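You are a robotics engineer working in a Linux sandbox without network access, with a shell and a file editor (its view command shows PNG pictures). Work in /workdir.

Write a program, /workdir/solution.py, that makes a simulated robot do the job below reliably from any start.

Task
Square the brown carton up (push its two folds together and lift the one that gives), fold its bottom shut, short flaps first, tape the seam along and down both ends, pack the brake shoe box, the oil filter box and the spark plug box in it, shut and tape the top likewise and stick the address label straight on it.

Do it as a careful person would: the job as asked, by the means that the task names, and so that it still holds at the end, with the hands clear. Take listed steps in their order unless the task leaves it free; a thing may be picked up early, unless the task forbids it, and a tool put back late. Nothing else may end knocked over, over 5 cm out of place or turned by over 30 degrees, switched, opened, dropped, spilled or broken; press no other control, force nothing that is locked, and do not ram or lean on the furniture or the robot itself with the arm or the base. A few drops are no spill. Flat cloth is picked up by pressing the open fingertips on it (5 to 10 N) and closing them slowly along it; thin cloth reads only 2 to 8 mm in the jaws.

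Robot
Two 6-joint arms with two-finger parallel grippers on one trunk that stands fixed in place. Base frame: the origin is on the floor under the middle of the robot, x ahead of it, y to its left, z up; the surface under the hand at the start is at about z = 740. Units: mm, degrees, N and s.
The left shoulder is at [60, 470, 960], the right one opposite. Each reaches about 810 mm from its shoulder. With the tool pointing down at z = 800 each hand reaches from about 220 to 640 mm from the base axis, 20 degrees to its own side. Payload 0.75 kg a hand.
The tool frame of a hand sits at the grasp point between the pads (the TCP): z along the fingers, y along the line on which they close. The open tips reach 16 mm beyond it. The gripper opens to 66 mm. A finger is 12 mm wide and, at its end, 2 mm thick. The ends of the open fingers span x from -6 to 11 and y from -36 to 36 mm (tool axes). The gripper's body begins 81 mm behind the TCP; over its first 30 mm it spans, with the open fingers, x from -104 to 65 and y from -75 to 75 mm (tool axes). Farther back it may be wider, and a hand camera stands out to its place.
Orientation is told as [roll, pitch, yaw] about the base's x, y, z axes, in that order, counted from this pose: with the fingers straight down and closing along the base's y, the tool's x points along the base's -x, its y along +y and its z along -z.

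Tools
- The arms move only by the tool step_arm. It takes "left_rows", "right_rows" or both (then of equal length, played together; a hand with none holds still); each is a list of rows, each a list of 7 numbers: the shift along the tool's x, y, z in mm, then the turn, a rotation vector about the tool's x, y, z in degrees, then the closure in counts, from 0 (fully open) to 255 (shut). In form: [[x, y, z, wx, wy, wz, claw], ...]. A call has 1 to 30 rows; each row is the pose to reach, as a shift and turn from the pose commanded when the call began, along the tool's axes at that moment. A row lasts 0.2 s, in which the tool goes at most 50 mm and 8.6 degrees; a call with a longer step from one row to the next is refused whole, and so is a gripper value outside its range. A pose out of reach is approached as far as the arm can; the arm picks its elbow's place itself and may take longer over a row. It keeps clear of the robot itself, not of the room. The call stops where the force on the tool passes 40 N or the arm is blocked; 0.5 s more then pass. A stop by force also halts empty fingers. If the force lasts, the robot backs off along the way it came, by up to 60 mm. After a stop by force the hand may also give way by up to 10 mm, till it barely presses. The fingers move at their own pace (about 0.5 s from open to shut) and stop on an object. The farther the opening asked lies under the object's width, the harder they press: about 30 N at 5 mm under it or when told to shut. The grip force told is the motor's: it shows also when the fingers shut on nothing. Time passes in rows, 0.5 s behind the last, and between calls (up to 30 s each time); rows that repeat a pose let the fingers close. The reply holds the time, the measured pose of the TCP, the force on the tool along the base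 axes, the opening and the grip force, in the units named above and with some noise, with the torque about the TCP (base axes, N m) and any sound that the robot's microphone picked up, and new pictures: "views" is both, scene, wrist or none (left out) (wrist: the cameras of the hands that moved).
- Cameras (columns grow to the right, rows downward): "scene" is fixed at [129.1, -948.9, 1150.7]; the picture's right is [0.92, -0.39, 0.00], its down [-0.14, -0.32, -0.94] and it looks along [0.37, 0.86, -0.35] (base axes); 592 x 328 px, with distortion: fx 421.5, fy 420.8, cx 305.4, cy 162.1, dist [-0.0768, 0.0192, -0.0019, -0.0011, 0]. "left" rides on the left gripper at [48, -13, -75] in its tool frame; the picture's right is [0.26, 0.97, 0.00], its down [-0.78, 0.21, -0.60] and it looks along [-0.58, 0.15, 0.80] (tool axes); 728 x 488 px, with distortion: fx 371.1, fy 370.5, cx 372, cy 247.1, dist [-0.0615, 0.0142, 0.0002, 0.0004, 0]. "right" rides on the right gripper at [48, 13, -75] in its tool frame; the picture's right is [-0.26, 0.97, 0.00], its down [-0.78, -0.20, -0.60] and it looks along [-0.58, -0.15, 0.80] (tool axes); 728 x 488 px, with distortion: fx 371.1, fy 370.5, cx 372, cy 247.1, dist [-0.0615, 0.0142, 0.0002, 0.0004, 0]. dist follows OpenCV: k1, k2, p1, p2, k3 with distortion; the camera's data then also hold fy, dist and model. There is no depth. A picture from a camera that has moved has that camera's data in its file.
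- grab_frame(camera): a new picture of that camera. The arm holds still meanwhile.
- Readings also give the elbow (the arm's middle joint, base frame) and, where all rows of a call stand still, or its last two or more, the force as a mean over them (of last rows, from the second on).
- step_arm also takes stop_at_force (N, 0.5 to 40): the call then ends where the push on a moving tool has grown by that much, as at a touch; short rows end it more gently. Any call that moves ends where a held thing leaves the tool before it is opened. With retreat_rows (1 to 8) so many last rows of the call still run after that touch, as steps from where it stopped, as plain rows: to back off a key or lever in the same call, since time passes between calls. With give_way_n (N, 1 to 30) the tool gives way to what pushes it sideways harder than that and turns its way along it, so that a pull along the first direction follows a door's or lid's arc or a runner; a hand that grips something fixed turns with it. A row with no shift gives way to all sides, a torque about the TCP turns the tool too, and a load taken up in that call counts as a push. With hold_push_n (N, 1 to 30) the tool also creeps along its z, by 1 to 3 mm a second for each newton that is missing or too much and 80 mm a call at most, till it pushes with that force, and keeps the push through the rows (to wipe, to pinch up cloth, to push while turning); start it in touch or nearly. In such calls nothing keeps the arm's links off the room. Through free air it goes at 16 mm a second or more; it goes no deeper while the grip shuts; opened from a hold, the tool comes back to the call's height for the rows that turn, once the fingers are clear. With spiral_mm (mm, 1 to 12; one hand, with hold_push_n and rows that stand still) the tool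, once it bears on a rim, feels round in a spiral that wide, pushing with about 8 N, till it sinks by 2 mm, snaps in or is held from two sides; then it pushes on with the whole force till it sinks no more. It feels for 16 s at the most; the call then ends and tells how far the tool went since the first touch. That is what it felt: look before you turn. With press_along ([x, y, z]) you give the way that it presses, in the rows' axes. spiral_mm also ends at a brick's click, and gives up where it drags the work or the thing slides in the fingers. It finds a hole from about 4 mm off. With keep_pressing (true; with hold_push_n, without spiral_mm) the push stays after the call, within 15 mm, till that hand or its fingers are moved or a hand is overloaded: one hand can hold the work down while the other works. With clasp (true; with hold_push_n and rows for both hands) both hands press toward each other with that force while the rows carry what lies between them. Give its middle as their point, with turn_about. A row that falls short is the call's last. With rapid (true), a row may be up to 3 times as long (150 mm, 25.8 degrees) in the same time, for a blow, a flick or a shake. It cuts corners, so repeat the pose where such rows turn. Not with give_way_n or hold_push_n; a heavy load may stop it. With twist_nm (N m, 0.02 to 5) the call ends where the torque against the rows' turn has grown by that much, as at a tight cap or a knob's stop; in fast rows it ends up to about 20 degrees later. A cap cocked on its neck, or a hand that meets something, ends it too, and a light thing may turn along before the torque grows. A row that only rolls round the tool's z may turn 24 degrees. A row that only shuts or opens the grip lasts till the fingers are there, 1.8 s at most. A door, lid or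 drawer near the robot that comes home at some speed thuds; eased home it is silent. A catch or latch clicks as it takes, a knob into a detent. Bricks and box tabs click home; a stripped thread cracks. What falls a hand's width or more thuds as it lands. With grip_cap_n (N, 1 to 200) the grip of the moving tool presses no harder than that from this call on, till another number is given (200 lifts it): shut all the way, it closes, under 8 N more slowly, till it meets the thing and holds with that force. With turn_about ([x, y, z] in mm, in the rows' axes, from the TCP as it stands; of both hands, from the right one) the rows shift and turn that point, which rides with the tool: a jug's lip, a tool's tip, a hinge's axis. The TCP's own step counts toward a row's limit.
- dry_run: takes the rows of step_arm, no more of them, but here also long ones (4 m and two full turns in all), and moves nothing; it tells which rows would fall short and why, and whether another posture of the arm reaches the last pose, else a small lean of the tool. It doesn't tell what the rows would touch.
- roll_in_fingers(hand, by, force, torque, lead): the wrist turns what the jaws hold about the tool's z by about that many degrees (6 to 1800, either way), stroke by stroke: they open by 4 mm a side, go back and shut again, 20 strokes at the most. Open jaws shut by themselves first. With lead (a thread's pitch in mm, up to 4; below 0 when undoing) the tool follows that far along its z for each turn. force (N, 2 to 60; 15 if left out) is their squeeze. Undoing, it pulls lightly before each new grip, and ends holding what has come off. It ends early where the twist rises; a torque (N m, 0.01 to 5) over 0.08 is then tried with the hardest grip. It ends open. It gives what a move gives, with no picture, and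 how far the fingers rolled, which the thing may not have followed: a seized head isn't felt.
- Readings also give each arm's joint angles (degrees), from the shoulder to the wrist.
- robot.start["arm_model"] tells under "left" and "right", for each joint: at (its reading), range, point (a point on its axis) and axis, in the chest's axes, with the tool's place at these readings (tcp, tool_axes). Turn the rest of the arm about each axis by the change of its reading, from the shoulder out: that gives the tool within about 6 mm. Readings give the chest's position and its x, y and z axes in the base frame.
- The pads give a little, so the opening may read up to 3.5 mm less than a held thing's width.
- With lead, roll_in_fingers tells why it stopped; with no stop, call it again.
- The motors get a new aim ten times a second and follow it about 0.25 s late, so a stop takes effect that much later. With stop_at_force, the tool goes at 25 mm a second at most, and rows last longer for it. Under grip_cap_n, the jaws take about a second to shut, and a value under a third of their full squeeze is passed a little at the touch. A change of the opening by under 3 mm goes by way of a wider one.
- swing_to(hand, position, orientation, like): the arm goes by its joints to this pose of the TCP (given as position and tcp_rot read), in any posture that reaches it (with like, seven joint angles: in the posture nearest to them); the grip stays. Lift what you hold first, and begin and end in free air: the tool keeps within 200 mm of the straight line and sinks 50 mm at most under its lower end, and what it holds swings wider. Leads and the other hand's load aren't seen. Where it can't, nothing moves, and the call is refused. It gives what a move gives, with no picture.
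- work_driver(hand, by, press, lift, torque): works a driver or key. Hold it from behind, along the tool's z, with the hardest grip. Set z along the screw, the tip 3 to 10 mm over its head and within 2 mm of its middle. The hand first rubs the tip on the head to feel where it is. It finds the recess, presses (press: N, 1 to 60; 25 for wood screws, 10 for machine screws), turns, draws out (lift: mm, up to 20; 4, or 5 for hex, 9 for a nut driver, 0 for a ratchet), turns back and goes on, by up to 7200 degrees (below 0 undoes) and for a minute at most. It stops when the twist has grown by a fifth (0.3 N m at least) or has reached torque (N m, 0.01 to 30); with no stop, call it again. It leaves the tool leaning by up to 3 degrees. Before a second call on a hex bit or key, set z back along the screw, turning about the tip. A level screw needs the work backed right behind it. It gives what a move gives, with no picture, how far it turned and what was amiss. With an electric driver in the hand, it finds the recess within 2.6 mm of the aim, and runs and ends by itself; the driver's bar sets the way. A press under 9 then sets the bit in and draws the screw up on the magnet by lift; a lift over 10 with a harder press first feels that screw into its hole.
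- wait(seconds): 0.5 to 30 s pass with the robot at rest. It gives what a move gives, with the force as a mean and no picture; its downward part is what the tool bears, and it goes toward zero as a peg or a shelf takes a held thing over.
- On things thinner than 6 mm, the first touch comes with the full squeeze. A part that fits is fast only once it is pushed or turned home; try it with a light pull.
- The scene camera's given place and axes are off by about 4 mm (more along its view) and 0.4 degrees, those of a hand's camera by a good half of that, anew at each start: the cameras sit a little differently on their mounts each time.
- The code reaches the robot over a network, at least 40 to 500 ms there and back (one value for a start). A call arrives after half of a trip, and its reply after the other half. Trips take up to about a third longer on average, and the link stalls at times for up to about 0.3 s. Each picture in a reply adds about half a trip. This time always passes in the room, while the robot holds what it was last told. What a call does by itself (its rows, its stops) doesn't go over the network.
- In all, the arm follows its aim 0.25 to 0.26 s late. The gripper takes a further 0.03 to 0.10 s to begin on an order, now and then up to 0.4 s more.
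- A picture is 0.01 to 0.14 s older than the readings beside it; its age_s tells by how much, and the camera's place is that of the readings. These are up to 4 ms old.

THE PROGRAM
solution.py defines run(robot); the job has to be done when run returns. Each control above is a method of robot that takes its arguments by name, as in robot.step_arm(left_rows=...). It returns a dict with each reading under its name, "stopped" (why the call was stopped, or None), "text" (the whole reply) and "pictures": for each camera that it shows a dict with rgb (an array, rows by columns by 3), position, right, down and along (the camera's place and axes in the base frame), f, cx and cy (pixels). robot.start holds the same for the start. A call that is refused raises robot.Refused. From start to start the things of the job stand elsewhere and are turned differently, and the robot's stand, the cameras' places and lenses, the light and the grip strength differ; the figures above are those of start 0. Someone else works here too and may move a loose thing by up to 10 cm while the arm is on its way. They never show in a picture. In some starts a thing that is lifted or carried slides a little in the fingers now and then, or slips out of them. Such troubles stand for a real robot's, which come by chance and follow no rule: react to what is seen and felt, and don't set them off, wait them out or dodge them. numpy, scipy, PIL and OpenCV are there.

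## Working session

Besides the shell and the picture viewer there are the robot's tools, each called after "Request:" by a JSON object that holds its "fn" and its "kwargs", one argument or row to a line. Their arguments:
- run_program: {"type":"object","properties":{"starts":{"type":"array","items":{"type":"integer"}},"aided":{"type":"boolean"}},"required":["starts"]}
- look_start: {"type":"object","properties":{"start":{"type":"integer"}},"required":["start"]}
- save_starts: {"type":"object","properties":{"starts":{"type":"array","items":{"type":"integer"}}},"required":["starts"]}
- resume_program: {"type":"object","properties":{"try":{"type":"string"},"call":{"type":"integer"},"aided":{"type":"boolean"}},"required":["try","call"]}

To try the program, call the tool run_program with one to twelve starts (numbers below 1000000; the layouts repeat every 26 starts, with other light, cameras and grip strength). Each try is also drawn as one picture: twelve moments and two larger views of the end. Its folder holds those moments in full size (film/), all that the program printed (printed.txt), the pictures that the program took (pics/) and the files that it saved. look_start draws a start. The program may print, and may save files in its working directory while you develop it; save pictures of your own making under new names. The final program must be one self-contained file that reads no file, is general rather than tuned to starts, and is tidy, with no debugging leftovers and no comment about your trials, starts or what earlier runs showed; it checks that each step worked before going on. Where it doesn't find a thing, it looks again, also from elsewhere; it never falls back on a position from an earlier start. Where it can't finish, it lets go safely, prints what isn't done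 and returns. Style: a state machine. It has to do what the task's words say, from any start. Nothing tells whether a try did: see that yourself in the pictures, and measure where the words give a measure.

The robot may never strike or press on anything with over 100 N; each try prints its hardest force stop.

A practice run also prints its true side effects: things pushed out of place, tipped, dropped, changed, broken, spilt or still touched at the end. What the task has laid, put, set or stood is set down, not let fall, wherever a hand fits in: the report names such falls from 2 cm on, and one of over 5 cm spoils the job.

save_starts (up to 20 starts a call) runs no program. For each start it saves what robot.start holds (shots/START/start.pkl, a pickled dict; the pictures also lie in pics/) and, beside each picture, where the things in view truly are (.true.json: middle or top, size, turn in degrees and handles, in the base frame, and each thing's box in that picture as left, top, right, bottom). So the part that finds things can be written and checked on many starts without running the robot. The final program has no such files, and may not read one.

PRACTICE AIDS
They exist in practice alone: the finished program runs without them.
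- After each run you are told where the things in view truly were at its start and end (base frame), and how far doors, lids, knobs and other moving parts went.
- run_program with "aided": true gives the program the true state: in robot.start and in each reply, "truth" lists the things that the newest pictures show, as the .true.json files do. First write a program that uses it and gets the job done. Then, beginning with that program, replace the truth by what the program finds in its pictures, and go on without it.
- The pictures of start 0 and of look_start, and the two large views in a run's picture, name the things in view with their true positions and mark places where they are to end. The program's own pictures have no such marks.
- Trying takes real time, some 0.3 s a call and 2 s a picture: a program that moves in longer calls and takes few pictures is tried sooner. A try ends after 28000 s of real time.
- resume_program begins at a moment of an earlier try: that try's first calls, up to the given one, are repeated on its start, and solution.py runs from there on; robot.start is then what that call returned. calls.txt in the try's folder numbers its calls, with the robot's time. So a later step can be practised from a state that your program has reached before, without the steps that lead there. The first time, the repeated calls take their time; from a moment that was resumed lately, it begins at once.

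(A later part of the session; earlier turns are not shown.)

Request:
{"fn": "run_program", "kwargs": {
  "starts": [266,281,269,275],
  "aided": false
}}

```text
start 266: the program ran to its end; ended at 1681 s after 584 calls; force stops 0; side effects: none; picture: runs/067_start266/film.png
truly, at the start (base frame, mm): brown carton middle [490.0, -75.0, 742.0], turned -90.0 degrees; brake shoe box middle [463.0, 193.0, 757.0], turned 47.0 degrees; brown carton inside top [445.0, -75.0, 818.0], turned -90.0 degrees; oil filter box middle [466.0, 339.0, 760.0], turned -93.0 degrees; spark plug box middle [429.0, 62.0, 752.0], turned -11.0 degrees; address label middle [595.0, 170.0, 815.0], turned -90.0 degrees; brown carton front bottom flap middle [401.0, -75.0, 742.0], turned to 0.0 degrees (shut 90.0, open 0.0); brown carton left bottom flap middle [405.0, -40.0, 748.0], turned to 0.0 degrees (shut 90.0, open 0.0); brown carton back bottom flap middle [401.0, -225.0, 751.0], turned to 0.0 degrees (shut 90.0, open 0.0); brown carton left wall middle [490.0, -40.0, 748.0], turned to 2.0 degrees (shut 90.0, open 0.0); brown carton back wall middle [490.0, -225.0, 751.0], turned to 178.0 degrees (shut 90.0, open 0.0); label feeder middle [621.0, 170.0, 777.0], turned -90.0 degrees; brown carton left top flap middle [575.0, -40.0, 748.0], turned to 0.0 degrees (shut 90.0, open 0.0); brown carton front top flap middle [579.0, -75.0, 742.0], turned to 0.0 degrees (shut 90.0, open 0.0); brown carton back top flap middle [579.0, -225.0, 751.0], turned to 0.0 degrees (shut 90.0, open 0.0)
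truly, at the end (base frame, mm): brown carton middle [523.0, -135.0, 792.0], turned -108.0 degrees; address label middle [431.0, -89.0, 845.0], turned 164.0 degrees; red tape gun middle [503.0, -480.0, 769.0], turned 10.0 degrees; brown carton right wall middle [415.0, -221.0, 792.0], turned to 87.5 degrees (shut 90.0, open 0.0); brown carton right top flap middle [425.0, -184.0, 839.0], turned to 89.8 degrees (shut 90.0, open 0.0); brown carton back top flap middle [412.0, -105.0, 843.0], turned to 90.1 degrees (shut 90.0, open 0.0); brown carton front top flap middle [487.0, -123.0, 843.0], turned to 90.0 degrees (shut 90.0, open 0.0)
truly, parts that move: brown carton front bottom flap turns from 90 (shut) to 0 (open) degrees: 0 at the start, -7.2 to 90.3 on the way, 90 at the end; brown carton left bottom flap turns from 90 (shut) to 0 (open) degrees: 0 at the start, 0 to 163.4 on the way, 89.7 at the end; brown carton back bottom flap turns from 90 (shut) to 0 (open) degrees: 0 at the start, 0 to 90.3 on the way, 90 at the end; brown carton left wall turns from 90 (shut) to 0 (open) degrees: 2 at the start, 2 to 135 on the way, 87.5 at the end; brown carton back wall turns from 90 (shut) to 0 (open) degrees: 178 at the start, 45 to 178 on the way, 92.5 at the end; brown carton left top flap turns from 90 (shut) to 0 (open) degrees: 0 at the start, 0 to 159.7 on the way, 89.8 at the end; brown carton front top flap turns from 90 (shut) to 0 (open) degrees: 0 at the start, -74.3 to 90.3 on the way, 90 at the end; brown carton back top flap turns from 90 (shut) to 0 (open) degrees: 0 at the start, -75.3 to 90.3 on the way, 90.1 at the end
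take_label: the fingers have caught the feeder
The carton is packed, taped and labelled.

start 281: the program ran to its end; ended at 1508 s after 583 calls; force stops 0; side effects: none; picture: runs/067_start281/film.png
truly, at the start (base frame, mm): brake shoe box middle [367.0, 164.0, 757.0], turned 86.0 degrees; brown carton inside top [388.0, -302.0, 818.0], turned 3.0 degrees; oil filter box middle [456.0, 120.0, 760.0], turned 29.0 degrees; spark plug box middle [417.0, -15.0, 752.0], turned -70.0 degrees; address label middle [568.0, -4.0, 815.0], turned -71.0 degrees; brown carton left wall middle [350.0, -260.0, 748.0], turned to 2.0 degrees (shut 90.0, open 0.0); brown carton left top flap middle [346.0, -175.0, 748.0], turned to 0.0 degrees (shut 90.0, open 0.0); brown carton left bottom flap middle [355.0, -344.0, 748.0], turned to 0.0 degrees (shut 90.0, open 0.0); brown carton front top flap middle [381.0, -169.0, 742.0], turned to 0.0 degrees (shut 90.0, open 0.0); brown carton front bottom flap middle [391.0, -346.0, 742.0], turned to 0.0 degrees (shut 90.0, open 0.0); brown carton back wall middle [535.0, -249.0, 751.0], turned to 178.0 degrees (shut 90.0, open 0.0); brown carton back top flap middle [530.0, -160.0, 751.0], turned to 0.0 degrees (shut 90.0, open 0.0); brown carton back bottom flap middle [540.0, -338.0, 751.0], turned to 0.0 degrees (shut 90.0, open 0.0); brown carton right top flap middle [565.0, -162.0, 744.0], turned to -0.0 degrees (shut 90.0, open 0.0); label feeder middle [593.0, 4.0, 777.0], turned -71.0 degrees; red tape gun middle [492.0, -532.0, 769.0], turned -3.0 degrees
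truly, at the end (base frame, mm): brown carton middle [454.0, -256.0, 792.0], turned -111.0 degrees; address label middle [353.0, -246.0, 845.0], turned -21.0 degrees; brown carton right top flap middle [354.0, -300.0, 839.0], turned to 89.8 degrees (shut 90.0, open 0.0); brown carton right wall middle [341.0, -336.0, 792.0], turned to 88.5 degrees (shut 90.0, open 0.0); brown carton front top flap middle [418.0, -243.0, 843.0], turned to 90.0 degrees (shut 90.0, open 0.0); brown carton back top flap middle [344.0, -219.0, 843.0], turned to 90.1 degrees (shut 90.0, open 0.0); red tape gun middle [480.0, -531.0, 769.0], turned -3.0 degrees; brown carton back wall middle [309.0, -206.0, 792.0], turned to 91.5 degrees (shut 90.0, open 0.0); brown carton left top flap middle [408.0, -162.0, 839.0], turned to 89.8 degrees (shut 90.0, open 0.0); brown carton left wall middle [421.0, -126.0, 792.0], turned to 88.5 degrees (shut 90.0, open 0.0)
truly, parts that move: brown carton left wall turns from 90 (shut) to 0 (open) degrees: 2 at the start, 2 to 135 on the way, 88.5 at the end; brown carton left top flap turns from 90 (shut) to 0 (open) degrees: 0 at the start, 0 to 158.8 on the way, 89.8 at the end; brown carton left bottom flap turns from 90 (shut) to 0 (open) degrees: 0 at the start, 0 to 165.2 on the way, 89.7 at the end; brown carton front top flap turns from 90 (shut) to 0 (open) degrees: 0 at the start, -78.1 to 90.3 on the way, 90 at the end; brown carton front bottom flap turns from 90 (shut) to 0 (open) degrees: 0 at the start, -0.6 to 90.3 on the way, 90 at the end; brown carton back wall turns from 90 (shut) to 0 (open) degrees: 178 at the start, 45 to 178 on the way, 91.5 at the end; brown carton back top flap turns from 90 (shut) to 0 (open) degrees: 0 at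 the start, -75.8 to 90.3 on the way, 90.1 at the end; brown carton back bottom flap turns from 90 (shut) to 0 (open) degrees: 0 at the start, -0.1 to 90.3 on the way, 89.9 at the end
The carton is packed, taped and labelled.

start 269: the program ran to its end; ended at 1450 s after 535 calls; force stops 0; side effects: none; picture: runs/067_start269/film.png
truly, at the start (base frame, mm): brown carton middle [490.0, -125.0, 742.0], turned -90.0 degrees; brake shoe box middle [433.0, 308.0, 757.0], turned -24.0 degrees; brown carton inside top [445.0, -125.0, 818.0], turned -90.0 degrees; oil filter box middle [582.0, 229.0, 760.0], turned -34.0 degrees; spark plug box middle [440.0, 102.0, 752.0], turned -180.0 degrees; address label middle [595.0, 120.0, 815.0], turned -90.0 degrees; brown carton left bottom flap middle [405.0, -90.0, 748.0], turned to 0.0 degrees (shut 90.0, open 0.0); brown carton front bottom flap middle [401.0, -125.0, 742.0], turned to 0.0 degrees (shut 90.0, open 0.0); label feeder middle [621.0, 120.0, 777.0], turned -90.0 degrees; brown carton left wall middle [490.0, -90.0, 748.0], turned to 2.0 degrees (shut 90.0, open 0.0); brown carton back bottom flap middle [401.0, -275.0, 751.0], turned to 0.0 degrees (shut 90.0, open 0.0); brown carton back wall middle [490.0, -275.0, 751.0], turned to 178.0 degrees (shut 90.0, open 0.0); brown carton left top flap middle [575.0, -90.0, 748.0], turned to 0.0 degrees (shut 90.0, open 0.0); brown carton front top flap middle [579.0, -125.0, 742.0], turned to 0.0 degrees (shut 90.0, open 0.0); brown carton back top flap middle [579.0, -275.0, 751.0], turned to 0.0 degrees (shut 90.0, open 0.0)
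truly, at the end (base frame, mm): brown carton middle [520.0, -122.0, 792.0], turned -113.0 degrees; address label middle [429.0, -61.0, 845.0], turned 158.0 degrees; red tape gun middle [500.0, -530.0, 769.0], turned 10.0 degrees; brown carton right wall middle [405.0, -196.0, 792.0], turned to 88.8 degrees (shut 90.0, open 0.0); brown carton right top flap middle [419.0, -161.0, 839.0], turned to 89.7 degrees (shut 90.0, open 0.0); brown carton front top flap middle [485.0, -107.0, 843.0], turned to 90.0 degrees (shut 90.0, open 0.0); brown carton back top flap middle [413.0, -80.0, 843.0], turned to 90.0 degrees (shut 90.0, open 0.0)
truly, parts that move: brown carton left bottom flap turns from 90 (shut) to 0 (open) degrees: 0 at the start, 0 to 162.3 on the way, 89.7 at the end; brown carton front bottom flap turns from 90 (shut) to 0 (open) degrees: 0 at the start, -5 to 90.3 on the way, 90 at the end; brown carton left wall turns from 90 (shut) to 0 (open) degrees: 2 at the start, 2 to 135 on the way, 88.8 at the end; brown carton back bottom flap turns from 90 (shut) to 0 (open) degrees: 0 at the start, -1.4 to 90.3 on the way, 90 at the end; brown carton back wall turns from 90 (shut) to 0 (open) degrees: 178 at the start, 45 to 178 on the way, 91.2 at the end; brown carton left top flap turns from 90 (shut) to 0 (open) degrees: 0 at the start, 0 to 158.2 on the way, 89.7 at the end; brown carton front top flap turns from 90 (shut) to 0 (open) degrees: 0 at the start, -76.5 to 90.3 on the way, 90 at the end; brown carton back top flap turns from 90 (shut) to 0 (open) degrees: 0 at the start, -74.2 to 90.3 on the way, 90 at the end
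The carton is packed, taped and labelled.

start 275: the program ran to its end; ended at 1461 s after 541 calls; force stops 0; side effects: none; picture: runs/067_start275/film.png
truly, at the start (base frame, mm): brown carton middle [391.0, -149.0, 742.0], turned -83.0 degrees; brake shoe box middle [396.0, 89.0, 757.0], turned -87.0 degrees; brown carton inside top [346.0, -154.0, 818.0], turned -83.0 degrees; oil filter box middle [465.0, 244.0, 760.0], turned -89.0 degrees; spark plug box middle [504.0, 20.0, 752.0], turned 77.0 degrees; address label middle [606.0, 145.0, 815.0], turned -82.0 degrees; brown carton left bottom flap middle [302.0, -124.0, 748.0], turned to 0.0 degrees (shut 90.0, open 0.0); brown carton front bottom flap middle [302.0, -160.0, 742.0], turned to 0.0 degrees (shut 90.0, open 0.0); brown carton left wall middle [386.0, -114.0, 748.0], turned to 2.0 degrees (shut 90.0, open 0.0); brown carton left top flap middle [470.0, -103.0, 748.0], turned to 0.0 degrees (shut 90.0, open 0.0); brown carton front top flap middle [479.0, -138.0, 742.0], turned to 0.0 degrees (shut 90.0, open 0.0); brown carton back bottom flap middle [321.0, -309.0, 751.0], turned to 0.0 degrees (shut 90.0, open 0.0); brown carton back wall middle [409.0, -297.0, 751.0], turned to 178.0 degrees (shut 90.0, open 0.0); label feeder middle [632.0, 149.0, 777.0], turned -82.0 degrees; brown carton back top flap middle [497.0, -286.0, 751.0], turned to 0.0 degrees (shut 90.0, open 0.0)
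truly, at the end (base frame, mm): brown carton middle [522.0, -138.0, 792.0], turned -109.0 degrees; address label middle [437.0, -82.0, 845.0], turned 162.0 degrees; red tape gun middle [527.0, -518.0, 769.0], turned 30.0 degrees; brown carton right wall middle [412.0, -220.0, 792.0], turned to 88.6 degrees (shut 90.0, open 0.0); brown carton right top flap middle [424.0, -183.0, 839.0], turned to 89.7 degrees (shut 90.0, open 0.0); brown carton back top flap middle [412.0, -103.0, 843.0], turned to 90.0 degrees (shut 90.0, open 0.0); brown carton front top flap middle [486.0, -125.0, 843.0], turned to 89.9 degrees (shut 90.0, open 0.0)
truly, parts that move: brown carton left bottom flap turns from 90 (shut) to 0 (open) degrees: 0 at the start, 0 to 166.6 on the way, 89.7 at the end; brown carton front bottom flap turns from 90 (shut) to 0 (open) degrees: 0 at the start, -4.6 to 90.3 on the way, 90 at the end; brown carton left wall turns from 90 (shut) to 0 (open) degrees: 2 at the start, 2 to 135 on the way, 88.6 at the end; brown carton left top flap turns from 90 (shut) to 0 (open) degrees: 0 at the start, 0 to 157.4 on the way, 89.7 at the end; brown carton front top flap turns from 90 (shut) to 0 (open) degrees: 0 at the start, -77.8 to 90.3 on the way, 89.9 at the end; brown carton back bottom flap turns from 90 (shut) to 0 (open) degrees: 0 at the start, -4.3 to 90.3 on the way, 90 at the end; brown carton back wall turns from 90 (shut) to 0 (open) degrees: 178 at the start, 45 to 178 on the way, 91.4 at the end; brown carton back top flap turns from 90 (shut) to 0 (open) degrees: 0 at the start, -77.6 to 90.3 on the way, 90 at the end
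The carton is packed, taped and labelled.
```

```bash
cd /workdir/runs; for r in 066_* 067_*; do echo $r $(stat -c %y $r/solution.py | cut -c12-19) $(ls -l --time-style=+%T $r/pics | awk 'NR==2{print $6}') $(stat -c %y $r/film.png 2>/dev/null| cut -c12-19) $(ls $r/pics 2>/dev/null | wc -l); done; ls 067_start266 067_start266/film; uptime; ps aux --sort=-%cpu | head -4 | cut -c1-150
```

```text
066_start211 00:08:17 00:00:00 00:00:00 272
066_start214 00:08:17 00:00:00 00:00:00 90
066_start216 00:09:20 00:00:00 00:00:00 304
066_start217 00:08:15 00:00:00 00:00:00 288
066_start223 00:07:18 00:00:00 00:00:00 296
066_start224 00:08:10 00:00:00 00:00:00 288
066_start226 00:09:20 00:00:00 32
066_start228 00:07:18 00:00:00 00:00:00 276
066_start229 00:09:21 00:00:00 00:00:00 100
066_start230 00:07:17 00:00:00 00:00:00 312
066_start232 00:09:09 00:00:00 32
066_start233 00:07:14 00:00:00 00:00:00 268
067_start266 01:50:24 00:00:00 00:00:00 296
067_start269 01:50:24 00:00:00 00:00:00 280
067_start275 01:50:24 00:00:00 00:00:00 280
067_start281 01:50:24 00:00:00 00:00:00 300
067_start266:
calls.txt
film
film.png
pics
printed.txt
solution.py

067_start266/film:
00_0s.png
01_132s.png
02_248s.png
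03_505s.png
04_742s.png
05_942s.png
06_1114s.png
07_1300s.png
08_1379s.png
09_1529s.png
10_1578s.png
11_1681s.png
 02:35:58 up 21:57,  0 users,  load average: 0.04, 0.13, 0.24
USER       PID %CPU %MEM    VSZ   RSS TTY      STAT START   TIME COMMAND
agent    20490  1.4  0.0   6052  3360 ?        S    02:35   0:00 bash /dev/fd/3
root     20206  0.3  0.0      0     0 ?        I    01:48   0:09 [kdamond.0]
```

View /workdir/runs/067_start266/film.png

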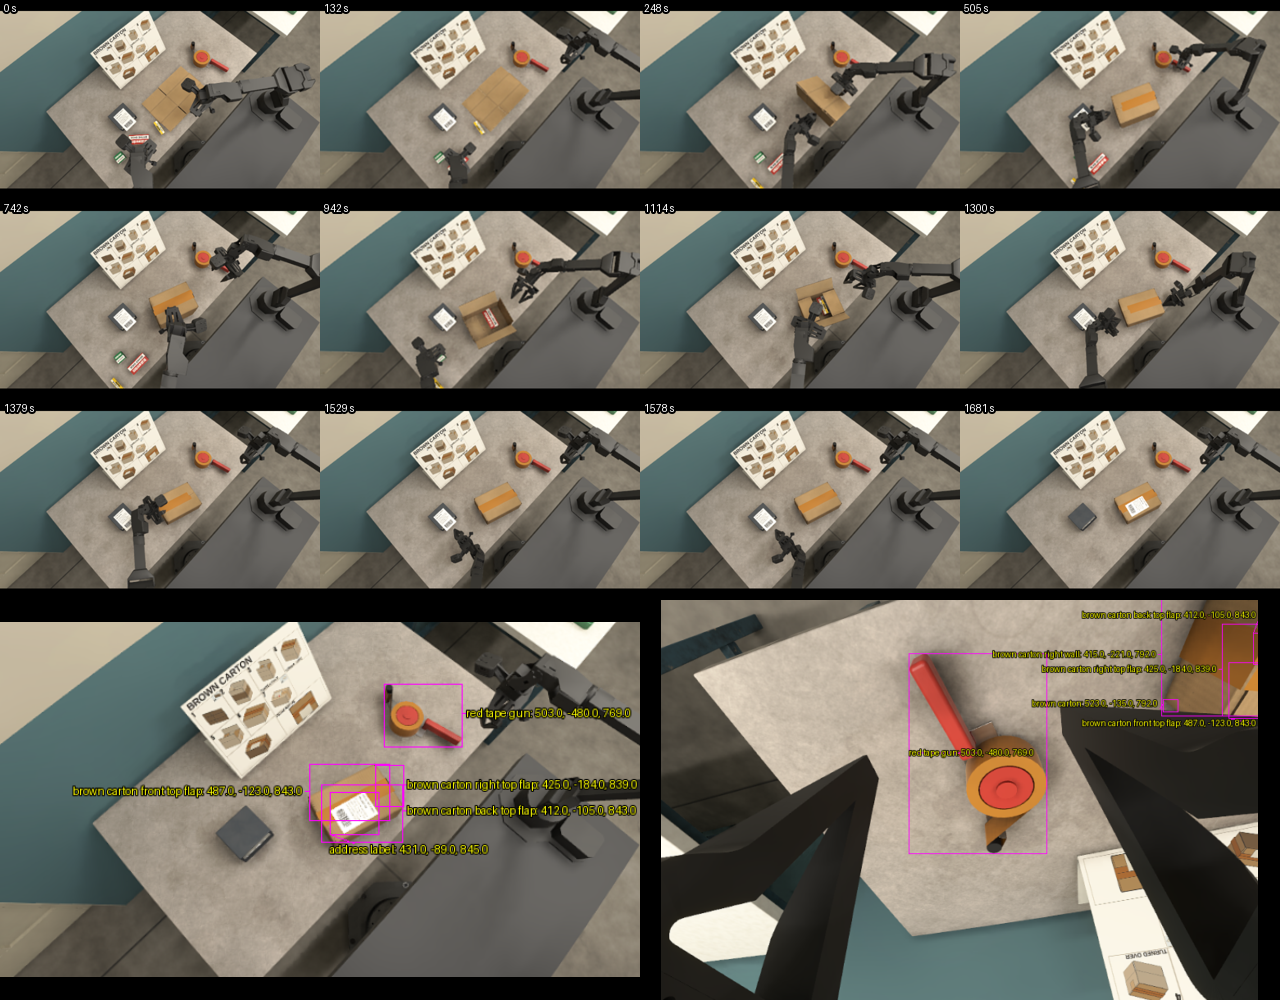

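Request:
{"fn": "run_program", "kwargs": {
  "starts": [261,262,265,271,274,279],
  "aided": false
}}

```text
start 261: the program ran to its end; ended at 728 s after 326 calls; force stops 0; side effects: none; picture: runs/068_start261/film.png
truly, at the start (base frame, mm): brown carton middle [496.0, -253.0, 742.0], turned -109.0 degrees; brake shoe box middle [485.0, 39.0, 757.0], turned 107.0 degrees; brown carton inside top [454.0, -238.0, 818.0], turned -109.0 degrees; oil filter box middle [580.0, 181.0, 760.0], turned 10.0 degrees; spark plug box middle [405.0, -64.0, 752.0], turned 8.0 degrees; address label middle [585.0, -22.0, 815.0], turned -96.0 degrees; brown carton back bottom flap middle [362.0, -365.0, 751.0], turned to 0.0 degrees (shut 90.0, open 0.0); brown carton back wall middle [446.0, -394.0, 751.0], turned to 178.0 degrees (shut 90.0, open 0.0); brown carton front bottom flap middle [412.0, -223.0, 742.0], turned to 0.0 degrees (shut 90.0, open 0.0); brown carton left bottom flap middle [427.0, -191.0, 748.0], turned to 0.0 degrees (shut 90.0, open 0.0); brown carton left wall middle [507.0, -220.0, 748.0], turned to 2.0 degrees (shut 90.0, open 0.0); brown carton back top flap middle [530.0, -424.0, 751.0], turned to 0.0 degrees (shut 90.0, open 0.0); brown carton front top flap middle [580.0, -282.0, 742.0], turned to 0.0 degrees (shut 90.0, open 0.0); brown carton left top flap middle [588.0, -248.0, 748.0], turned to 0.0 degrees (shut 90.0, open 0.0); label feeder middle [611.0, -24.0, 777.0], turned -96.0 degrees; red tape gun middle [513.0, -665.0, 769.0], turned 18.0 degrees
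truly, at the end (base frame, mm): brown carton middle [387.0, -253.0, 742.0], turned -106.0 degrees; brake shoe box middle [390.0, 265.0, 757.0], turned 0.0 degrees; brown carton inside top [344.0, -241.0, 818.0], turned -106.0 degrees; oil filter box middle [580.0, 181.0, 760.0], turned 10.0 degrees; spark plug box middle [547.0, 290.0, 752.0], turned 1.0 degrees; address label middle [585.0, -22.0, 815.0], turned -96.0 degrees; brown carton back wall middle [346.0, -397.0, 751.0], turned to 178.0 degrees (shut 90.0, open 0.0); brown carton back top flap middle [432.0, -421.0, 751.0], turned to 0.0 degrees (shut 90.0, open 0.0); brown carton back bottom flap middle [261.0, -373.0, 751.0], turned to 0.0 degrees (shut 90.0, open 0.0); brown carton front top flap middle [473.0, -277.0, 742.0], turned to 0.1 degrees (shut 90.0, open 0.0); brown carton front bottom flap middle [302.0, -229.0, 742.0], turned to 0.0 degrees (shut 90.0, open 0.0); red tape gun middle [513.0, -665.0, 769.0], turned 18.0 degrees; brown carton left wall middle [397.0, -219.0, 748.0], turned to 2.0 degrees (shut 90.0, open 0.0); brown carton left top flap middle [478.0, -242.0, 748.0], turned to 0.3 degrees (shut 90.0, open 0.0); brown carton left bottom flap middle [315.0, -196.0, 748.0], turned to 0.0 degrees (shut 90.0, open 0.0)
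truly, parts that move: brown carton back bottom flap turns from 90 (shut) to 0 (open) degrees: 0 at the start, 0 to 0 on the way, 0 at the end; brown carton back wall turns from 90 (shut) to 0 (open) degrees: 178 at the start, 178 to 178 on the way, 178 at the end; brown carton front bottom flap turns from 90 (shut) to 0 (open) degrees: 0 at the start, 0 to 0 on the way, 0 at the end; brown carton left bottom flap turns from 90 (shut) to 0 (open) degrees: 0 at the start, 0 to 0 on the way, 0 at the end; brown carton left wall turns from 90 (shut) to 0 (open) degrees: 2 at the start, 2 to 2 on the way, 2 at the end; brown carton back top flap turns from 90 (shut) to 0 (open) degrees: 0 at the start, 0 to 0 on the way, 0 at the end; brown carton front top flap turns from 90 (shut) to 0 (open) degrees: 0 at the start, 0 to 0.1 on the way, 0.1 at the end; brown carton left top flap turns from 90 (shut) to 0 (open) degrees: 0 at the start, 0 to 0.3 on the way, 0.3 at the end
survey: the pictures do not agree
survey: the pictures do not agree
survey: the pictures do not agree
make_room: the brake shoe box has been moved
square: the arms find no way to do it
square: the arms find no way to do it
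square: the arms find no way to do it
square: the arms find no way to do it
square: the arms find no way to do it
square: the arms find no way to do it
square: the arms find no way to do it
square: the arms find no way to do it
Not done: squaring the carton up, shutting and taping the bottom, packing the brake shoe box, packing the oil filter box, packing the spark plug box, shutting and taping the top, sticking the label on straight

start 262: the program ran to its end; ended at 1733 s after 578 calls; force stops 0; side effects: none; picture: runs/068_start262/film.png
truly, at the start (base frame, mm): brown carton middle [340.0, -125.0, 742.0], turned -90.0 degrees; brake shoe box middle [421.0, 254.0, 757.0], turned -86.0 degrees; brown carton inside top [295.0, -125.0, 818.0], turned -90.0 degrees; oil filter box middle [210.0, 121.0, 760.0], turned 74.0 degrees; spark plug box middle [336.0, 25.0, 752.0], turned -151.0 degrees; address label middle [445.0, 120.0, 815.0], turned -90.0 degrees; red tape gun middle [364.0, -526.0, 769.0], turned 10.0 degrees; label feeder middle [471.0, 120.0, 777.0], turned -90.0 degrees; brown carton back top flap middle [429.0, -275.0, 751.0], turned to 0.0 degrees (shut 90.0, open 0.0); brown carton left wall middle [340.0, -90.0, 748.0], turned to 2.0 degrees (shut 90.0, open 0.0); brown carton back wall middle [340.0, -275.0, 751.0], turned to 178.0 degrees (shut 90.0, open 0.0); brown carton left bottom flap middle [255.0, -90.0, 748.0], turned to 0.0 degrees (shut 90.0, open 0.0); brown carton left top flap middle [425.0, -90.0, 748.0], turned to 0.0 degrees (shut 90.0, open 0.0); brown carton front bottom flap middle [251.0, -125.0, 742.0], turned to 0.0 degrees (shut 90.0, open 0.0); leaflet middle [729.0, -200.0, 873.0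], turned -90.0 degrees; brown carton front top flap middle [429.0, -125.0, 742.0], turned to 0.0 degrees (shut 90.0, open 0.0)
truly, at the end (base frame, mm): brown carton middle [490.0, -153.0, 792.0], turned -117.0 degrees; address label middle [391.0, -126.0, 845.0], turned -26.0 degrees; red tape gun middle [356.0, -532.0, 769.0], turned 10.0 degrees; brown carton right top flap middle [387.0, -185.0, 839.0], turned to 89.9 degrees (shut 90.0, open 0.0); brown carton right wall middle [371.0, -220.0, 792.0], turned to 88.8 degrees (shut 90.0, open 0.0); brown carton front top flap middle [456.0, -136.0, 843.0], turned to 90.1 degrees (shut 90.0, open 0.0); brown carton back top flap middle [386.0, -104.0, 843.0], turned to 90.2 degrees (shut 90.0, open 0.0)
truly, parts that move: brown carton back top flap turns from 90 (shut) to 0 (open) degrees: 0 at the start, -77.5 to 90.3 on the way, 90.2 at the end; brown carton left wall turns from 90 (shut) to 0 (open) degrees: 2 at the start, 2 to 135 on the way, 88.8 at the end; brown carton back wall turns from 90 (shut) to 0 (open) degrees: 178 at the start, 45 to 178 on the way, 91.2 at the end; brown carton left bottom flap turns from 90 (shut) to 0 (open) degrees: 0 at the start, 0 to 159 on the way, 89.7 at the end; brown carton left top flap turns from 90 (shut) to 0 (open) degrees: 0 at the start, 0 to 158.6 on the way, 89.9 at the end; brown carton front bottom flap turns from 90 (shut) to 0 (open) degrees: 0 at the start, -7 to 90.3 on the way, 90 at the end; brown carton front top flap turns from 90 (shut) to 0 (open) degrees: 0 at the start, -74.7 to 90.3 on the way, 90.1 at the end; brown carton back bottom flap turns from 90 (shut) to 0 (open) degrees: 0 at the start, -6.3 to 90.3 on the way, 90 at the end
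flip: there is no place where the arms can work on the carton
The carton is packed, taped and labelled.

start 265: the program ran to its end; ended at 2182 s after 789 calls; force stops 0; side effects: none; picture: runs/068_start265/film.png
truly, at the start (base frame, mm): brown carton middle [372.0, -103.0, 742.0], turned -74.0 degrees; brake shoe box middle [261.0, 173.0, 757.0], turned -42.0 degrees; brown carton inside top [330.0, -116.0, 818.0], turned -74.0 degrees; oil filter box middle [375.0, 332.0, 760.0], turned -121.0 degrees; spark plug box middle [413.0, 73.0, 752.0], turned -168.0 degrees; address label middle [481.0, 185.0, 815.0], turned -81.0 degrees; brown carton left bottom flap middle [281.0, -93.0, 748.0], turned to 0.0 degrees (shut 90.0, open 0.0); label feeder middle [507.0, 189.0, 777.0], turned -81.0 degrees; brown carton front bottom flap middle [287.0, -128.0, 742.0], turned to 0.0 degrees (shut 90.0, open 0.0); brown carton left wall middle [363.0, -69.0, 748.0], turned to 2.0 degrees (shut 90.0, open 0.0); brown carton back bottom flap middle [329.0, -272.0, 751.0], turned to 0.0 degrees (shut 90.0, open 0.0); brown carton left top flap middle [444.0, -46.0, 748.0], turned to 0.0 degrees (shut 90.0, open 0.0); brown carton front top flap middle [458.0, -78.0, 742.0], turned to 0.0 degrees (shut 90.0, open 0.0); brown carton back wall middle [414.0, -247.0, 751.0], turned to 178.0 degrees (shut 90.0, open 0.0); brown carton right bottom flap middle [342.0, -304.0, 744.0], turned to -0.0 degrees (shut 90.0, open 0.0); brown carton right wall middle [424.0, -281.0, 744.0], turned to 2.0 degrees (shut 90.0, open 0.0)
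truly, at the end (base frame, mm): brown carton middle [265.0, 1.0, 792.0], turned 79.0 degrees; brake shoe box middle [338.0, 24.0, 764.0], turned 171.0 degrees; oil filter box middle [347.0, -43.0, 767.0], turned 87.0 degrees; spark plug box middle [344.0, -1.0, 790.0], turned 171.0 degrees; address label middle [481.0, 185.0, 815.0], turned -81.0 degrees; red tape gun middle [457.0, -480.0, 769.0], turned -7.0 degrees; brown carton left top flap middle [319.0, -120.0, 878.0], turned to 0.0 degrees (shut 90.0, open 0.0); brown carton right top flap middle [361.0, 99.0, 878.0], turned to 1.5 degrees (shut 90.0, open 0.0); label feeder middle [507.0, 189.0, 777.0], turned -81.0 degrees; brown carton left wall middle [320.0, -120.0, 793.0], turned to 87.5 degrees (shut 90.0, open 0.0); brown carton right wall middle [362.0, 100.0, 793.0], turned to 87.5 degrees (shut 90.0, open 0.0)
truly, parts that move: brown carton left bottom flap turns from 90 (shut) to 0 (open) degrees: 0 at the start, 0 to 157.8 on the way, 89.7 at the end; brown carton front bottom flap turns from 90 (shut) to 0 (open) degrees: 0 at the start, -5.4 to 90.3 on the way, 89.6 at the end; brown carton left wall turns from 90 (shut) to 0 (open) degrees: 2 at the start, 2 to 135 on the way, 87.5 at the end; brown carton back bottom flap turns from 90 (shut) to 0 (open) degrees: 0 at the start, 0 to 90.3 on the way, 89.5 at the end; brown carton left top flap turns from 90 (shut) to 0 (open) degrees: 0 at the start, 0 to 0 on the way, 0 at the end; brown carton front top flap turns from 90 (shut) to 0 (open) degrees: 0 at the start, -79.8 to 3.5 on the way, -40.3 at the end; brown carton back wall turns from 90 (shut) to 0 (open) degrees: 178 at the start, 45 to 178 on the way, 92.5 at the end; brown carton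 right bottom flap turns from 90 (shut) to 0 (open) degrees: -0 at the start, -0 to 164.4 on the way, 89.7 at the end
tape: the roller has not run down the wall
tape: the strip of tape is not complete
pack: stopped in row 13 (left hand): the held thing left the tool; the commanded pose is now the measured one
pack: the spark plug box is not to be seen
pack: the spark plug box is not to be seen
pack: the spark plug box is not to be seen
pack: the spark plug box is not to be seen
pack: the spark plug box is not to be seen
pack: the spark plug box is not to be seen
pack: the spark plug box is not to be seen
Not done: packing the spark plug box, shutting and taping the top, sticking the label on straight

start 271: the program ran to its end; ended at 731 s after 274 calls; force stops 0; side effects: none; picture: runs/068_start271/film.png
truly, at the start (base frame, mm): brown carton middle [440.0, -25.0, 742.0], turned -90.0 degrees; brake shoe box middle [375.0, 225.0, 757.0], turned 0.0 degrees; brown carton inside top [395.0, -25.0, 818.0], turned -90.0 degrees; oil filter box middle [446.0, 360.0, 760.0], turned 148.0 degrees; spark plug box middle [341.0, 160.0, 752.0], turned 167.0 degrees; address label middle [545.0, 220.0, 815.0], turned -90.0 degrees; brown carton back bottom flap middle [351.0, -175.0, 751.0], turned to 0.0 degrees (shut 90.0, open 0.0); brown carton front bottom flap middle [351.0, -25.0, 742.0], turned to 0.0 degrees (shut 90.0, open 0.0); brown carton left bottom flap middle [355.0, 10.0, 748.0], turned to 0.0 degrees (shut 90.0, open 0.0); brown carton back wall middle [440.0, -175.0, 751.0], turned to 178.0 degrees (shut 90.0, open 0.0); brown carton left wall middle [440.0, 10.0, 748.0], turned to 2.0 degrees (shut 90.0, open 0.0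); brown carton back top flap middle [529.0, -175.0, 751.0], turned to 0.0 degrees (shut 90.0, open 0.0); brown carton front top flap middle [529.0, -25.0, 742.0], turned to 0.0 degrees (shut 90.0, open 0.0); brown carton left top flap middle [525.0, 10.0, 748.0], turned to 0.0 degrees (shut 90.0, open 0.0); label feeder middle [571.0, 220.0, 777.0], turned -90.0 degrees; red tape gun middle [464.0, -426.0, 769.0], turned 10.0 degrees
truly, at the end (base frame, mm): brown carton middle [440.0, -25.0, 742.0], turned -90.0 degrees; brake shoe box middle [375.0, 225.0, 757.0], turned 0.0 degrees; brown carton inside top [395.0, -25.0, 818.0], turned -90.0 degrees; oil filter box middle [446.0, 360.0, 760.0], turned 148.0 degrees; spark plug box middle [341.0, 160.0, 752.0], turned 167.0 degrees; address label middle [545.0, 220.0, 815.0], turned -90.0 degrees; red tape gun middle [464.0, -426.0, 769.0], turned 10.0 degrees
truly, parts that move: brown carton back bottom flap turns from 90 (shut) to 0 (open) degrees: 0 at the start, 0 to 0 on the way, 0 at the end; brown carton front bottom flap turns from 90 (shut) to 0 (open) degrees: 0 at the start, 0 to 0 on the way, 0 at the end; brown carton left bottom flap turns from 90 (shut) to 0 (open) degrees: 0 at the start, 0 to 0 on the way, 0 at the end; brown carton back wall turns from 90 (shut) to 0 (open) degrees: 178 at the start, 178 to 178 on the way, 178 at the end; brown carton left wall turns from 90 (shut) to 0 (open) degrees: 2 at the start, 2 to 2 on the way, 2 at the end; brown carton back top flap turns from 90 (shut) to 0 (open) degrees: 0 at the start, 0 to 0 on the way, 0 at the end; brown carton front top flap turns from 90 (shut) to 0 (open) degrees: 0 at the start, 0 to 0 on the way, 0 at the end; brown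 carton left top flap turns from 90 (shut) to 0 (open) degrees: 0 at the start, 0 to 0 on the way, 0 at the end
survey: the pictures do not agree
survey: the pictures do not agree
survey: the pictures do not agree
survey: the pictures do not agree
survey: the pictures do not agree
survey: the pictures do not agree
survey: the pictures do not agree
survey: the pictures do not agree
Not done: squaring the carton up, shutting and taping the bottom, packing the brake shoe box, packing the oil filter box, packing the spark plug box, shutting and taping the top, sticking the label on straight

start 274: the program ran to its end; ended at 1519 s after 562 calls; force stops 0; side effects: none; picture: runs/068_start274/film.png
truly, at the start (base frame, mm): brown carton middle [365.0, -26.0, 742.0], turned -102.0 degrees; brake shoe box middle [337.0, 161.0, 757.0], turned 172.0 degrees; brown carton inside top [321.0, -17.0, 818.0], turned -102.0 degrees; oil filter box middle [440.0, 224.0, 760.0], turned -2.0 degrees; spark plug box middle [275.0, 310.0, 752.0], turned 129.0 degrees; address label middle [537.0, 171.0, 815.0], turned -72.0 degrees; brown carton left bottom flap middle [289.0, 26.0, 748.0], turned to 0.0 degrees (shut 90.0, open 0.0); brown carton front bottom flap middle [278.0, -7.0, 742.0], turned to 0.0 degrees (shut 90.0, open 0.0); brown carton left wall middle [372.0, 9.0, 748.0], turned to 2.0 degrees (shut 90.0, open 0.0); brown carton back bottom flap middle [247.0, -154.0, 751.0], turned to 0.0 degrees (shut 90.0, open 0.0); brown carton back wall middle [334.0, -172.0, 751.0], turned to 178.0 degrees (shut 90.0, open 0.0); label feeder middle [562.0, 179.0, 777.0], turned -72.0 degrees; brown carton left top flap middle [455.0, -9.0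, 748.0], turned to 0.0 degrees (shut 90.0, open 0.0); brown carton front top flap middle [452.0, -44.0, 742.0], turned to 0.0 degrees (shut 90.0, open 0.0); brown carton back top flap middle [421.0, -191.0, 751.0], turned to 0.0 degrees (shut 90.0, open 0.0); leaflet middle [649.0, -153.0, 873.0], turned -83.0 degrees
truly, at the end (base frame, mm): brown carton middle [462.0, -102.0, 792.0], turned -100.0 degrees; address label middle [423.0, -69.0, 845.0], turned 170.0 degrees; red tape gun middle [409.0, -513.0, 769.0], turned 18.0 degrees; brown carton right wall middle [366.0, -200.0, 792.0], turned to 88.5 degrees (shut 90.0, open 0.0); brown carton right top flap middle [372.0, -162.0, 839.0], turned to 89.8 degrees (shut 90.0, open 0.0); brown carton back top flap middle [348.0, -85.0, 843.0], turned to 89.8 degrees (shut 90.0, open 0.0); brown carton front top flap middle [425.0, -95.0, 843.0], turned to 90.1 degrees (shut 90.0, open 0.0)
truly, parts that move: brown carton left bottom flap turns from 90 (shut) to 0 (open) degrees: 0 at the start, 0 to 157.2 on the way, 89.7 at the end; brown carton front bottom flap turns from 90 (shut) to 0 (open) degrees: 0 at the start, -1.5 to 90.2 on the way, 90 at the end; brown carton left wall turns from 90 (shut) to 0 (open) degrees: 2 at the start, 2 to 135 on the way, 88.5 at the end; brown carton back bottom flap turns from 90 (shut) to 0 (open) degrees: 0 at the start, -1.5 to 90.2 on the way, 90 at the end; brown carton back wall turns from 90 (shut) to 0 (open) degrees: 178 at the start, 45 to 178 on the way, 91.5 at the end; brown carton left top flap turns from 90 (shut) to 0 (open) degrees: 0 at the start, 0 to 157.7 on the way, 89.8 at the end; brown carton front top flap turns from 90 (shut) to 0 (open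) degrees: 0 at the start, -77.8 to 90.3 on the way, 90.1 at the end; brown carton back top flap turns from 90 (shut) to 0 (open) degrees: 0 at the start, -74.5 to 90.3 on the way, 89.8 at the end
turn: a pose was out of reach
The carton is packed, taped and labelled.

start 279: the program ran to its end; ended at 1719 s after 630 calls; force stops 1, the hardest at 40 N; side effects: none; picture: runs/068_start279/film.png
truly, at the start (base frame, mm): brown carton middle [408.0, -43.0, 742.0], turned -85.0 degrees; brake shoe box middle [401.0, 340.0, 757.0], turned -87.0 degrees; brown carton inside top [364.0, -47.0, 818.0], turned -85.0 degrees; oil filter box middle [269.0, 347.0, 760.0], turned -37.0 degrees; spark plug box middle [337.0, 188.0, 752.0], turned -17.0 degrees; address label middle [489.0, 204.0, 815.0], turned -83.0 degrees; brown carton left bottom flap middle [321.0, -15.0, 748.0], turned to 0.0 degrees (shut 90.0, open 0.0); brown carton front bottom flap middle [319.0, -51.0, 742.0], turned to 0.0 degrees (shut 90.0, open 0.0); brown carton left wall middle [405.0, -8.0, 748.0], turned to 2.0 degrees (shut 90.0, open 0.0); brown carton back bottom flap middle [332.0, -200.0, 751.0], turned to 0.0 degrees (shut 90.0, open 0.0); brown carton left top flap middle [490.0, -2.0, 748.0], turned to 0.0 degrees (shut 90.0, open 0.0); brown carton back wall middle [420.0, -193.0, 751.0], turned to 178.0 degrees (shut 90.0, open 0.0); label feeder middle [515.0, 207.0, 777.0], turned -83.0 degrees; brown carton front top flap middle [497.0, -36.0, 742.0], turned to 0.0 degrees (shut 90.0, open 0.0); brown carton back top flap middle [509.0, -186.0, 751.0], turned to 0.0 degrees (shut 90.0, open 0.0)
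truly, at the end (base frame, mm): brown carton middle [477.0, -127.0, 792.0], turned -107.0 degrees; address label middle [442.0, -90.0, 845.0], turned 164.0 degrees; red tape gun middle [432.0, -413.0, 769.0], turned 17.0 degrees; brown carton right wall middle [370.0, -213.0, 792.0], turned to 88.9 degrees (shut 90.0, open 0.0); brown carton right top flap middle [381.0, -176.0, 839.0], turned to 89.7 degrees (shut 90.0, open 0.0); brown carton front top flap middle [440.0, -116.0, 843.0], turned to 90.0 degrees (shut 90.0, open 0.0); label feeder middle [515.0, 207.0, 777.0], turned -83.0 degrees; brown carton back top flap middle [366.0, -96.0, 843.0], turned to 89.7 degrees (shut 90.0, open 0.0)
truly, parts that move: brown carton left bottom flap turns from 90 (shut) to 0 (open) degrees: 0 at the start, 0 to 162.3 on the way, 89.7 at the end; brown carton front bottom flap turns from 90 (shut) to 0 (open) degrees: 0 at the start, -6.8 to 90.3 on the way, 89.9 at the end; brown carton left wall turns from 90 (shut) to 0 (open) degrees: 2 at the start, 2 to 135 on the way, 88.9 at the end; brown carton back bottom flap turns from 90 (shut) to 0 (open) degrees: 0 at the start, -13.9 to 90.3 on the way, 90 at the end; brown carton left top flap turns from 90 (shut) to 0 (open) degrees: 0 at the start, 0 to 159.3 on the way, 89.7 at the end; brown carton back wall turns from 90 (shut) to 0 (open) degrees: 178 at the start, 45 to 178 on the way, 91.1 at the end; brown carton front top flap turns from 90 (shut) to 0 (open) degrees: 0 at the start, -75.6 to 90.3 on the way, 90 at the end; brown carton back top flap turns from 90 (shut) to 0 (open) degrees: 0 at the start, -76.9 to 90.3 on the way, 89.7 at the end
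fold_short: stopped in row 11 (right hand): the force on the tool passed its limit at 40 N (the readings are from after the stop); the commanded pose is now the measured one
fold_long: a short flap stands in the way
pack: stopped in row 9 (left hand): the held thing left the tool; the commanded pose is now the measured one
pack: the spark plug box has been moved
The carton is packed, taped and labelled.
```

```bash
cd /workdir/dev; grep -n "do not agree" -B62 -A14 ../fin/job.py | cut -d- -f2- | cut -c1-135; ls /workdir/runs/068_start271/pics | head -6; cat $(ls /workdir/runs/068_start271/pics/*.json | sed -n 6p) | tr -d ' \n' | cut -c1-600; echo; grep -n "^class Eyes" -A75 ../fin/eye.py | cut -d- -f2-
```

```text
        arm.empty()
        self.things[GUN_NAME] = GUN.at(self.gun_home)
        self.body.grip('right', OPEN)
        self.body.move({'right': raised(arm.goal, 80)}, speed=12)
        if self.sight(GUN_NAME, 'right') is None:
            self.search(GUN_NAME)
        self.gun_left = self.things[GUN_NAME].T

    def lift_off(self, hand, height=30.0):
        """The hand stops pushing and rises, toward its shoulder if it does not reach straight up."""
        arm = self.arm[hand]
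        self.body.move(press={hand: NO_PUSH})
        inward = unit((arm.shoulder - arm.goal)[:3, 3] * (1, 1, 0))
        for share in (0, 0.5, 1, -0.5):
            with contextlib.suppress(NoWay):
                return self.body.move({hand: pose(height * (EZ + share * inward)) @ arm.goal})

    def feel_table(self, plan):
        """Each hand, over the table at its run's second pose, touches it; the run is raised or lowered to suit."""
        poses = {hand: run.poses[1] for hand, run in plan.items()}

        def height(T):
            return apply(T, np.array(list(itertools.product((-1.5, 8.5), (-2, 2), [15]))))[:, 2].min() - TABLE

        for depth in (4, 8, 12):
            self.body.move({hand: raised(T, -height(T) - depth) for hand, T in poses.items()}, speed=2, hold=1)
            if all(self.arm[hand].lag()[2] > 2 for hand in plan):
                break
        for hand, run in plan.items():
            level = height(self.arm[hand].actual)
            run.poses = [raised(T, level) for T in run.poses]


class Job(Bench):
    """The state machine. Each state does one step, checks it and gives the next; after trouble it is entered again."""

    def __init__(self, robot):
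        super().__init__(robot)
        self.taped_walls, self.bare = {BOTTOM: set(), TOP: set()}, {BOTTOM: SEAM, TOP: SEAM}
        self.label_grip, self.label_place, self.labelled, self.pinch_short = None, None, False, 0
        self.troubles = collections.Counter()

    @property
    def end(self):
        return TOP if self.carton.T[2, 1] > 0 else BOTTOM

    def survey(self):
        views = []
        self.body.travel('right', PARK, UNSEEN, OPEN)
        for hand in HANDS:
            for q in SURVEY[hand]:
                self.body.travel(hand, vec(*q), UNSEEN, OPEN)
                views.append(self.eyes.look(hand))
            self.body.travel(hand, PARK, UNSEEN)
        views.append(self.eyes.look('scene'))
        self.eyes.learn_cameras(views)
        flat = FLAT.at(pose((*thickest(views, 'card', TABLE + 8, 240), TABLE), rz(-60)))
        things = {'carton': locate(views[-1:], flat, (), 80, range(-90, 90, 10), 12)[0]}
        self.eyes.calibrate(views, things, (70, 45, 25, 14), 14)
        things[GUN_NAME], things[FEEDER_NAME] = find_gun(views)[0], find_feeder(views)[0]
        for name, box in BOXES.items():
            things[name] = find_box(views, box, (), [(things[GUN_NAME].T[:3, 3], 200)])[0]
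485:        need(self.eyes.calibrate(views, things, (20, 12, 8, 5, 3, 3), 7) > 0.55, 'the pictures do not agree')
        self.carton = Carton(things.pop('carton').T).over_table()
        self.things, self.edges = things, find_table(views)
        things[LABEL_NAME] = JUTTING_LABEL.at(things[FEEDER_NAME].T)
        things['leaflet'] = find_leaflet(views, self.blocks() + self.carton.blocks())
        for name in (GUN_NAME, FEEDER_NAME, *BOXES):
            if locate(views, things[name])[1].support < things[name].sure:
                self.search(name)
        self.gun_home = self.gun_left = things[GUN_NAME].T
        return self.make_room

    def make_room(self):
        self.set_aside()
        return self.square

000_left.json
000_left.png
000_right.json
000_right.png
000_scene.json
000_scene.png
{"position":[227.6,-20.2,1004.4],"right":[-0.6726,0.6593,-0.336],"down":[0.3696,0.6927,0.6193],"along":[0.6411,0.2925,-0.7096],"f":371.1,"cx":372.0,"cy":247.1,"fy":370.5,"dist":[-0.0615,0.0142,0.0002,0.0004,0],"model":"radial","age_s":0.022}

17:class Eyes:
    """The three cameras, and what they tell about the robot's own errors."""

    def __init__(self, body):
        self.body, self.errors = body, np.zeros(40)
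        self.mount, self.grey, self.clear = dict(CAMERA), {}, {}

    def look(self, camera):
        view = View(camera, self.body.call('grab_frame', camera=camera)['pictures'][camera])
        view.robot = solids([part((-400, 160), (-700, 700), (800, 833))])
        for hand, arm in self.body.arm.items():
            if hand == camera:
                view.q, view.open = arm.bent(), arm.width > OPEN - 3
            else:
                view.robot += solids(arm.blocks())
        return self.prepare(view)

    def prepare(self, view):
        """Gives a picture its camera's true pose, its colours and the part that the fingers leave free."""
        view.T = self.place(view, self.errors[UNKNOWNS[view.camera]])
        view.colours, view.free = Colours(view.rgb, self.grey.get(view.camera)), np.zeros((view.h, view.w), np.float32)
        view.free[4:-4, 4:-4] = 1
        if view.camera in self.clear:
            view.free *= self.clear[view.camera] if view.open else self.beside_fingers([view])
        return view

    @staticmethod
    def beside_fingers(views):
        dark = (np.mean([view.colours['dark'] for view in views], 0) > 0.8).astype(np.uint8)
        dark[:100] = 0
        return 1 - cv2.dilate(cv2.morphologyEx(dark, cv2.MORPH_OPEN, np.ones((7, 7))), np.ones((9, 9)))

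    @staticmethod
    def shoulder(hand, errors):
        return SHOULDER[hand] @ pose(errors[12:15], expm((*errors[15:17], 0)))

    def place(self, view, errors):
        if view.camera == 'scene':
            return view.told @ pose(errors[:3], expm(errors[3:]))
        tool = fk(self.shoulder(view.camera, errors), view.q + errors[:6])
        return tool @ self.mount[view.camera] @ pose(errors[6:9], expm(errors[9:12]))

    def learn_cameras(self, views):
        """Each camera's colour cast and, for the hands, its place against the fingertips and their outline."""
        for camera in UNKNOWNS:
            own = [view for view in views if view.camera == camera]
            self.grey[camera] = np.median([view.colours.grey for view in own], 0)
            if camera in HANDS:
                self.mount[camera] = pose(camera_shift(camera, own)) @ CAMERA[camera]
                self.clear[camera] = self.beside_fingers(own)
        for view in views:
            self.prepare(view)

    def calibrate(self, views, things, reaches, spacing):
        """Fits the robot's errors and the things' places together, so that all pictures agree; gives the share that does."""
        first, count = dict(things), len(self.errors)
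        shape = functools.lru_cache(64)(lambda name, *x: first[name].at(shifted(first[name].T, x)).shape())
        place = functools.lru_cache(64)(lambda view, *x: self.place(view, np.array(x)))
        fit = Fit(views, lambda x: sum((shape(name, *d) for name, d in zip(first, x[count:].reshape(-1, 3))), []),
                  ARM_DOUBT * 2 + SCENE_DOUBT + [40, 40, 10] * len(first), (), reaches, spacing,
                  np.append(self.errors, np.zeros(3 * len(first))), lambda view, x: place(view, *x[UNKNOWNS[view.camera]]))
        self.errors = fit.x[:count]
        for name, d in zip(first, fit.x[count:].reshape(-1, 3)):
            things[name] = first[name].at(shifted(first[name].T, d))
        for hand, arm in self.body.arm.items():
            errors = self.errors[UNKNOWNS[hand]]
            arm.q = arm.q - arm.offset + errors[:6]
            arm.shoulder, arm.offset = self.shoulder(hand, errors), errors[:6]
            arm.goal = fk(arm.shoulder, arm.q)
        return fit.support


def locate(views, thing, around=(), radius=0.0, turns_tried=(0,), step=8.0):
    """The thing where the pictures show it, within a radius of where it is thought to be, and the fit that says so."""
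    def shapes(start):
        return lambda x: start.at(shifted(start.T, x)).shape()
```

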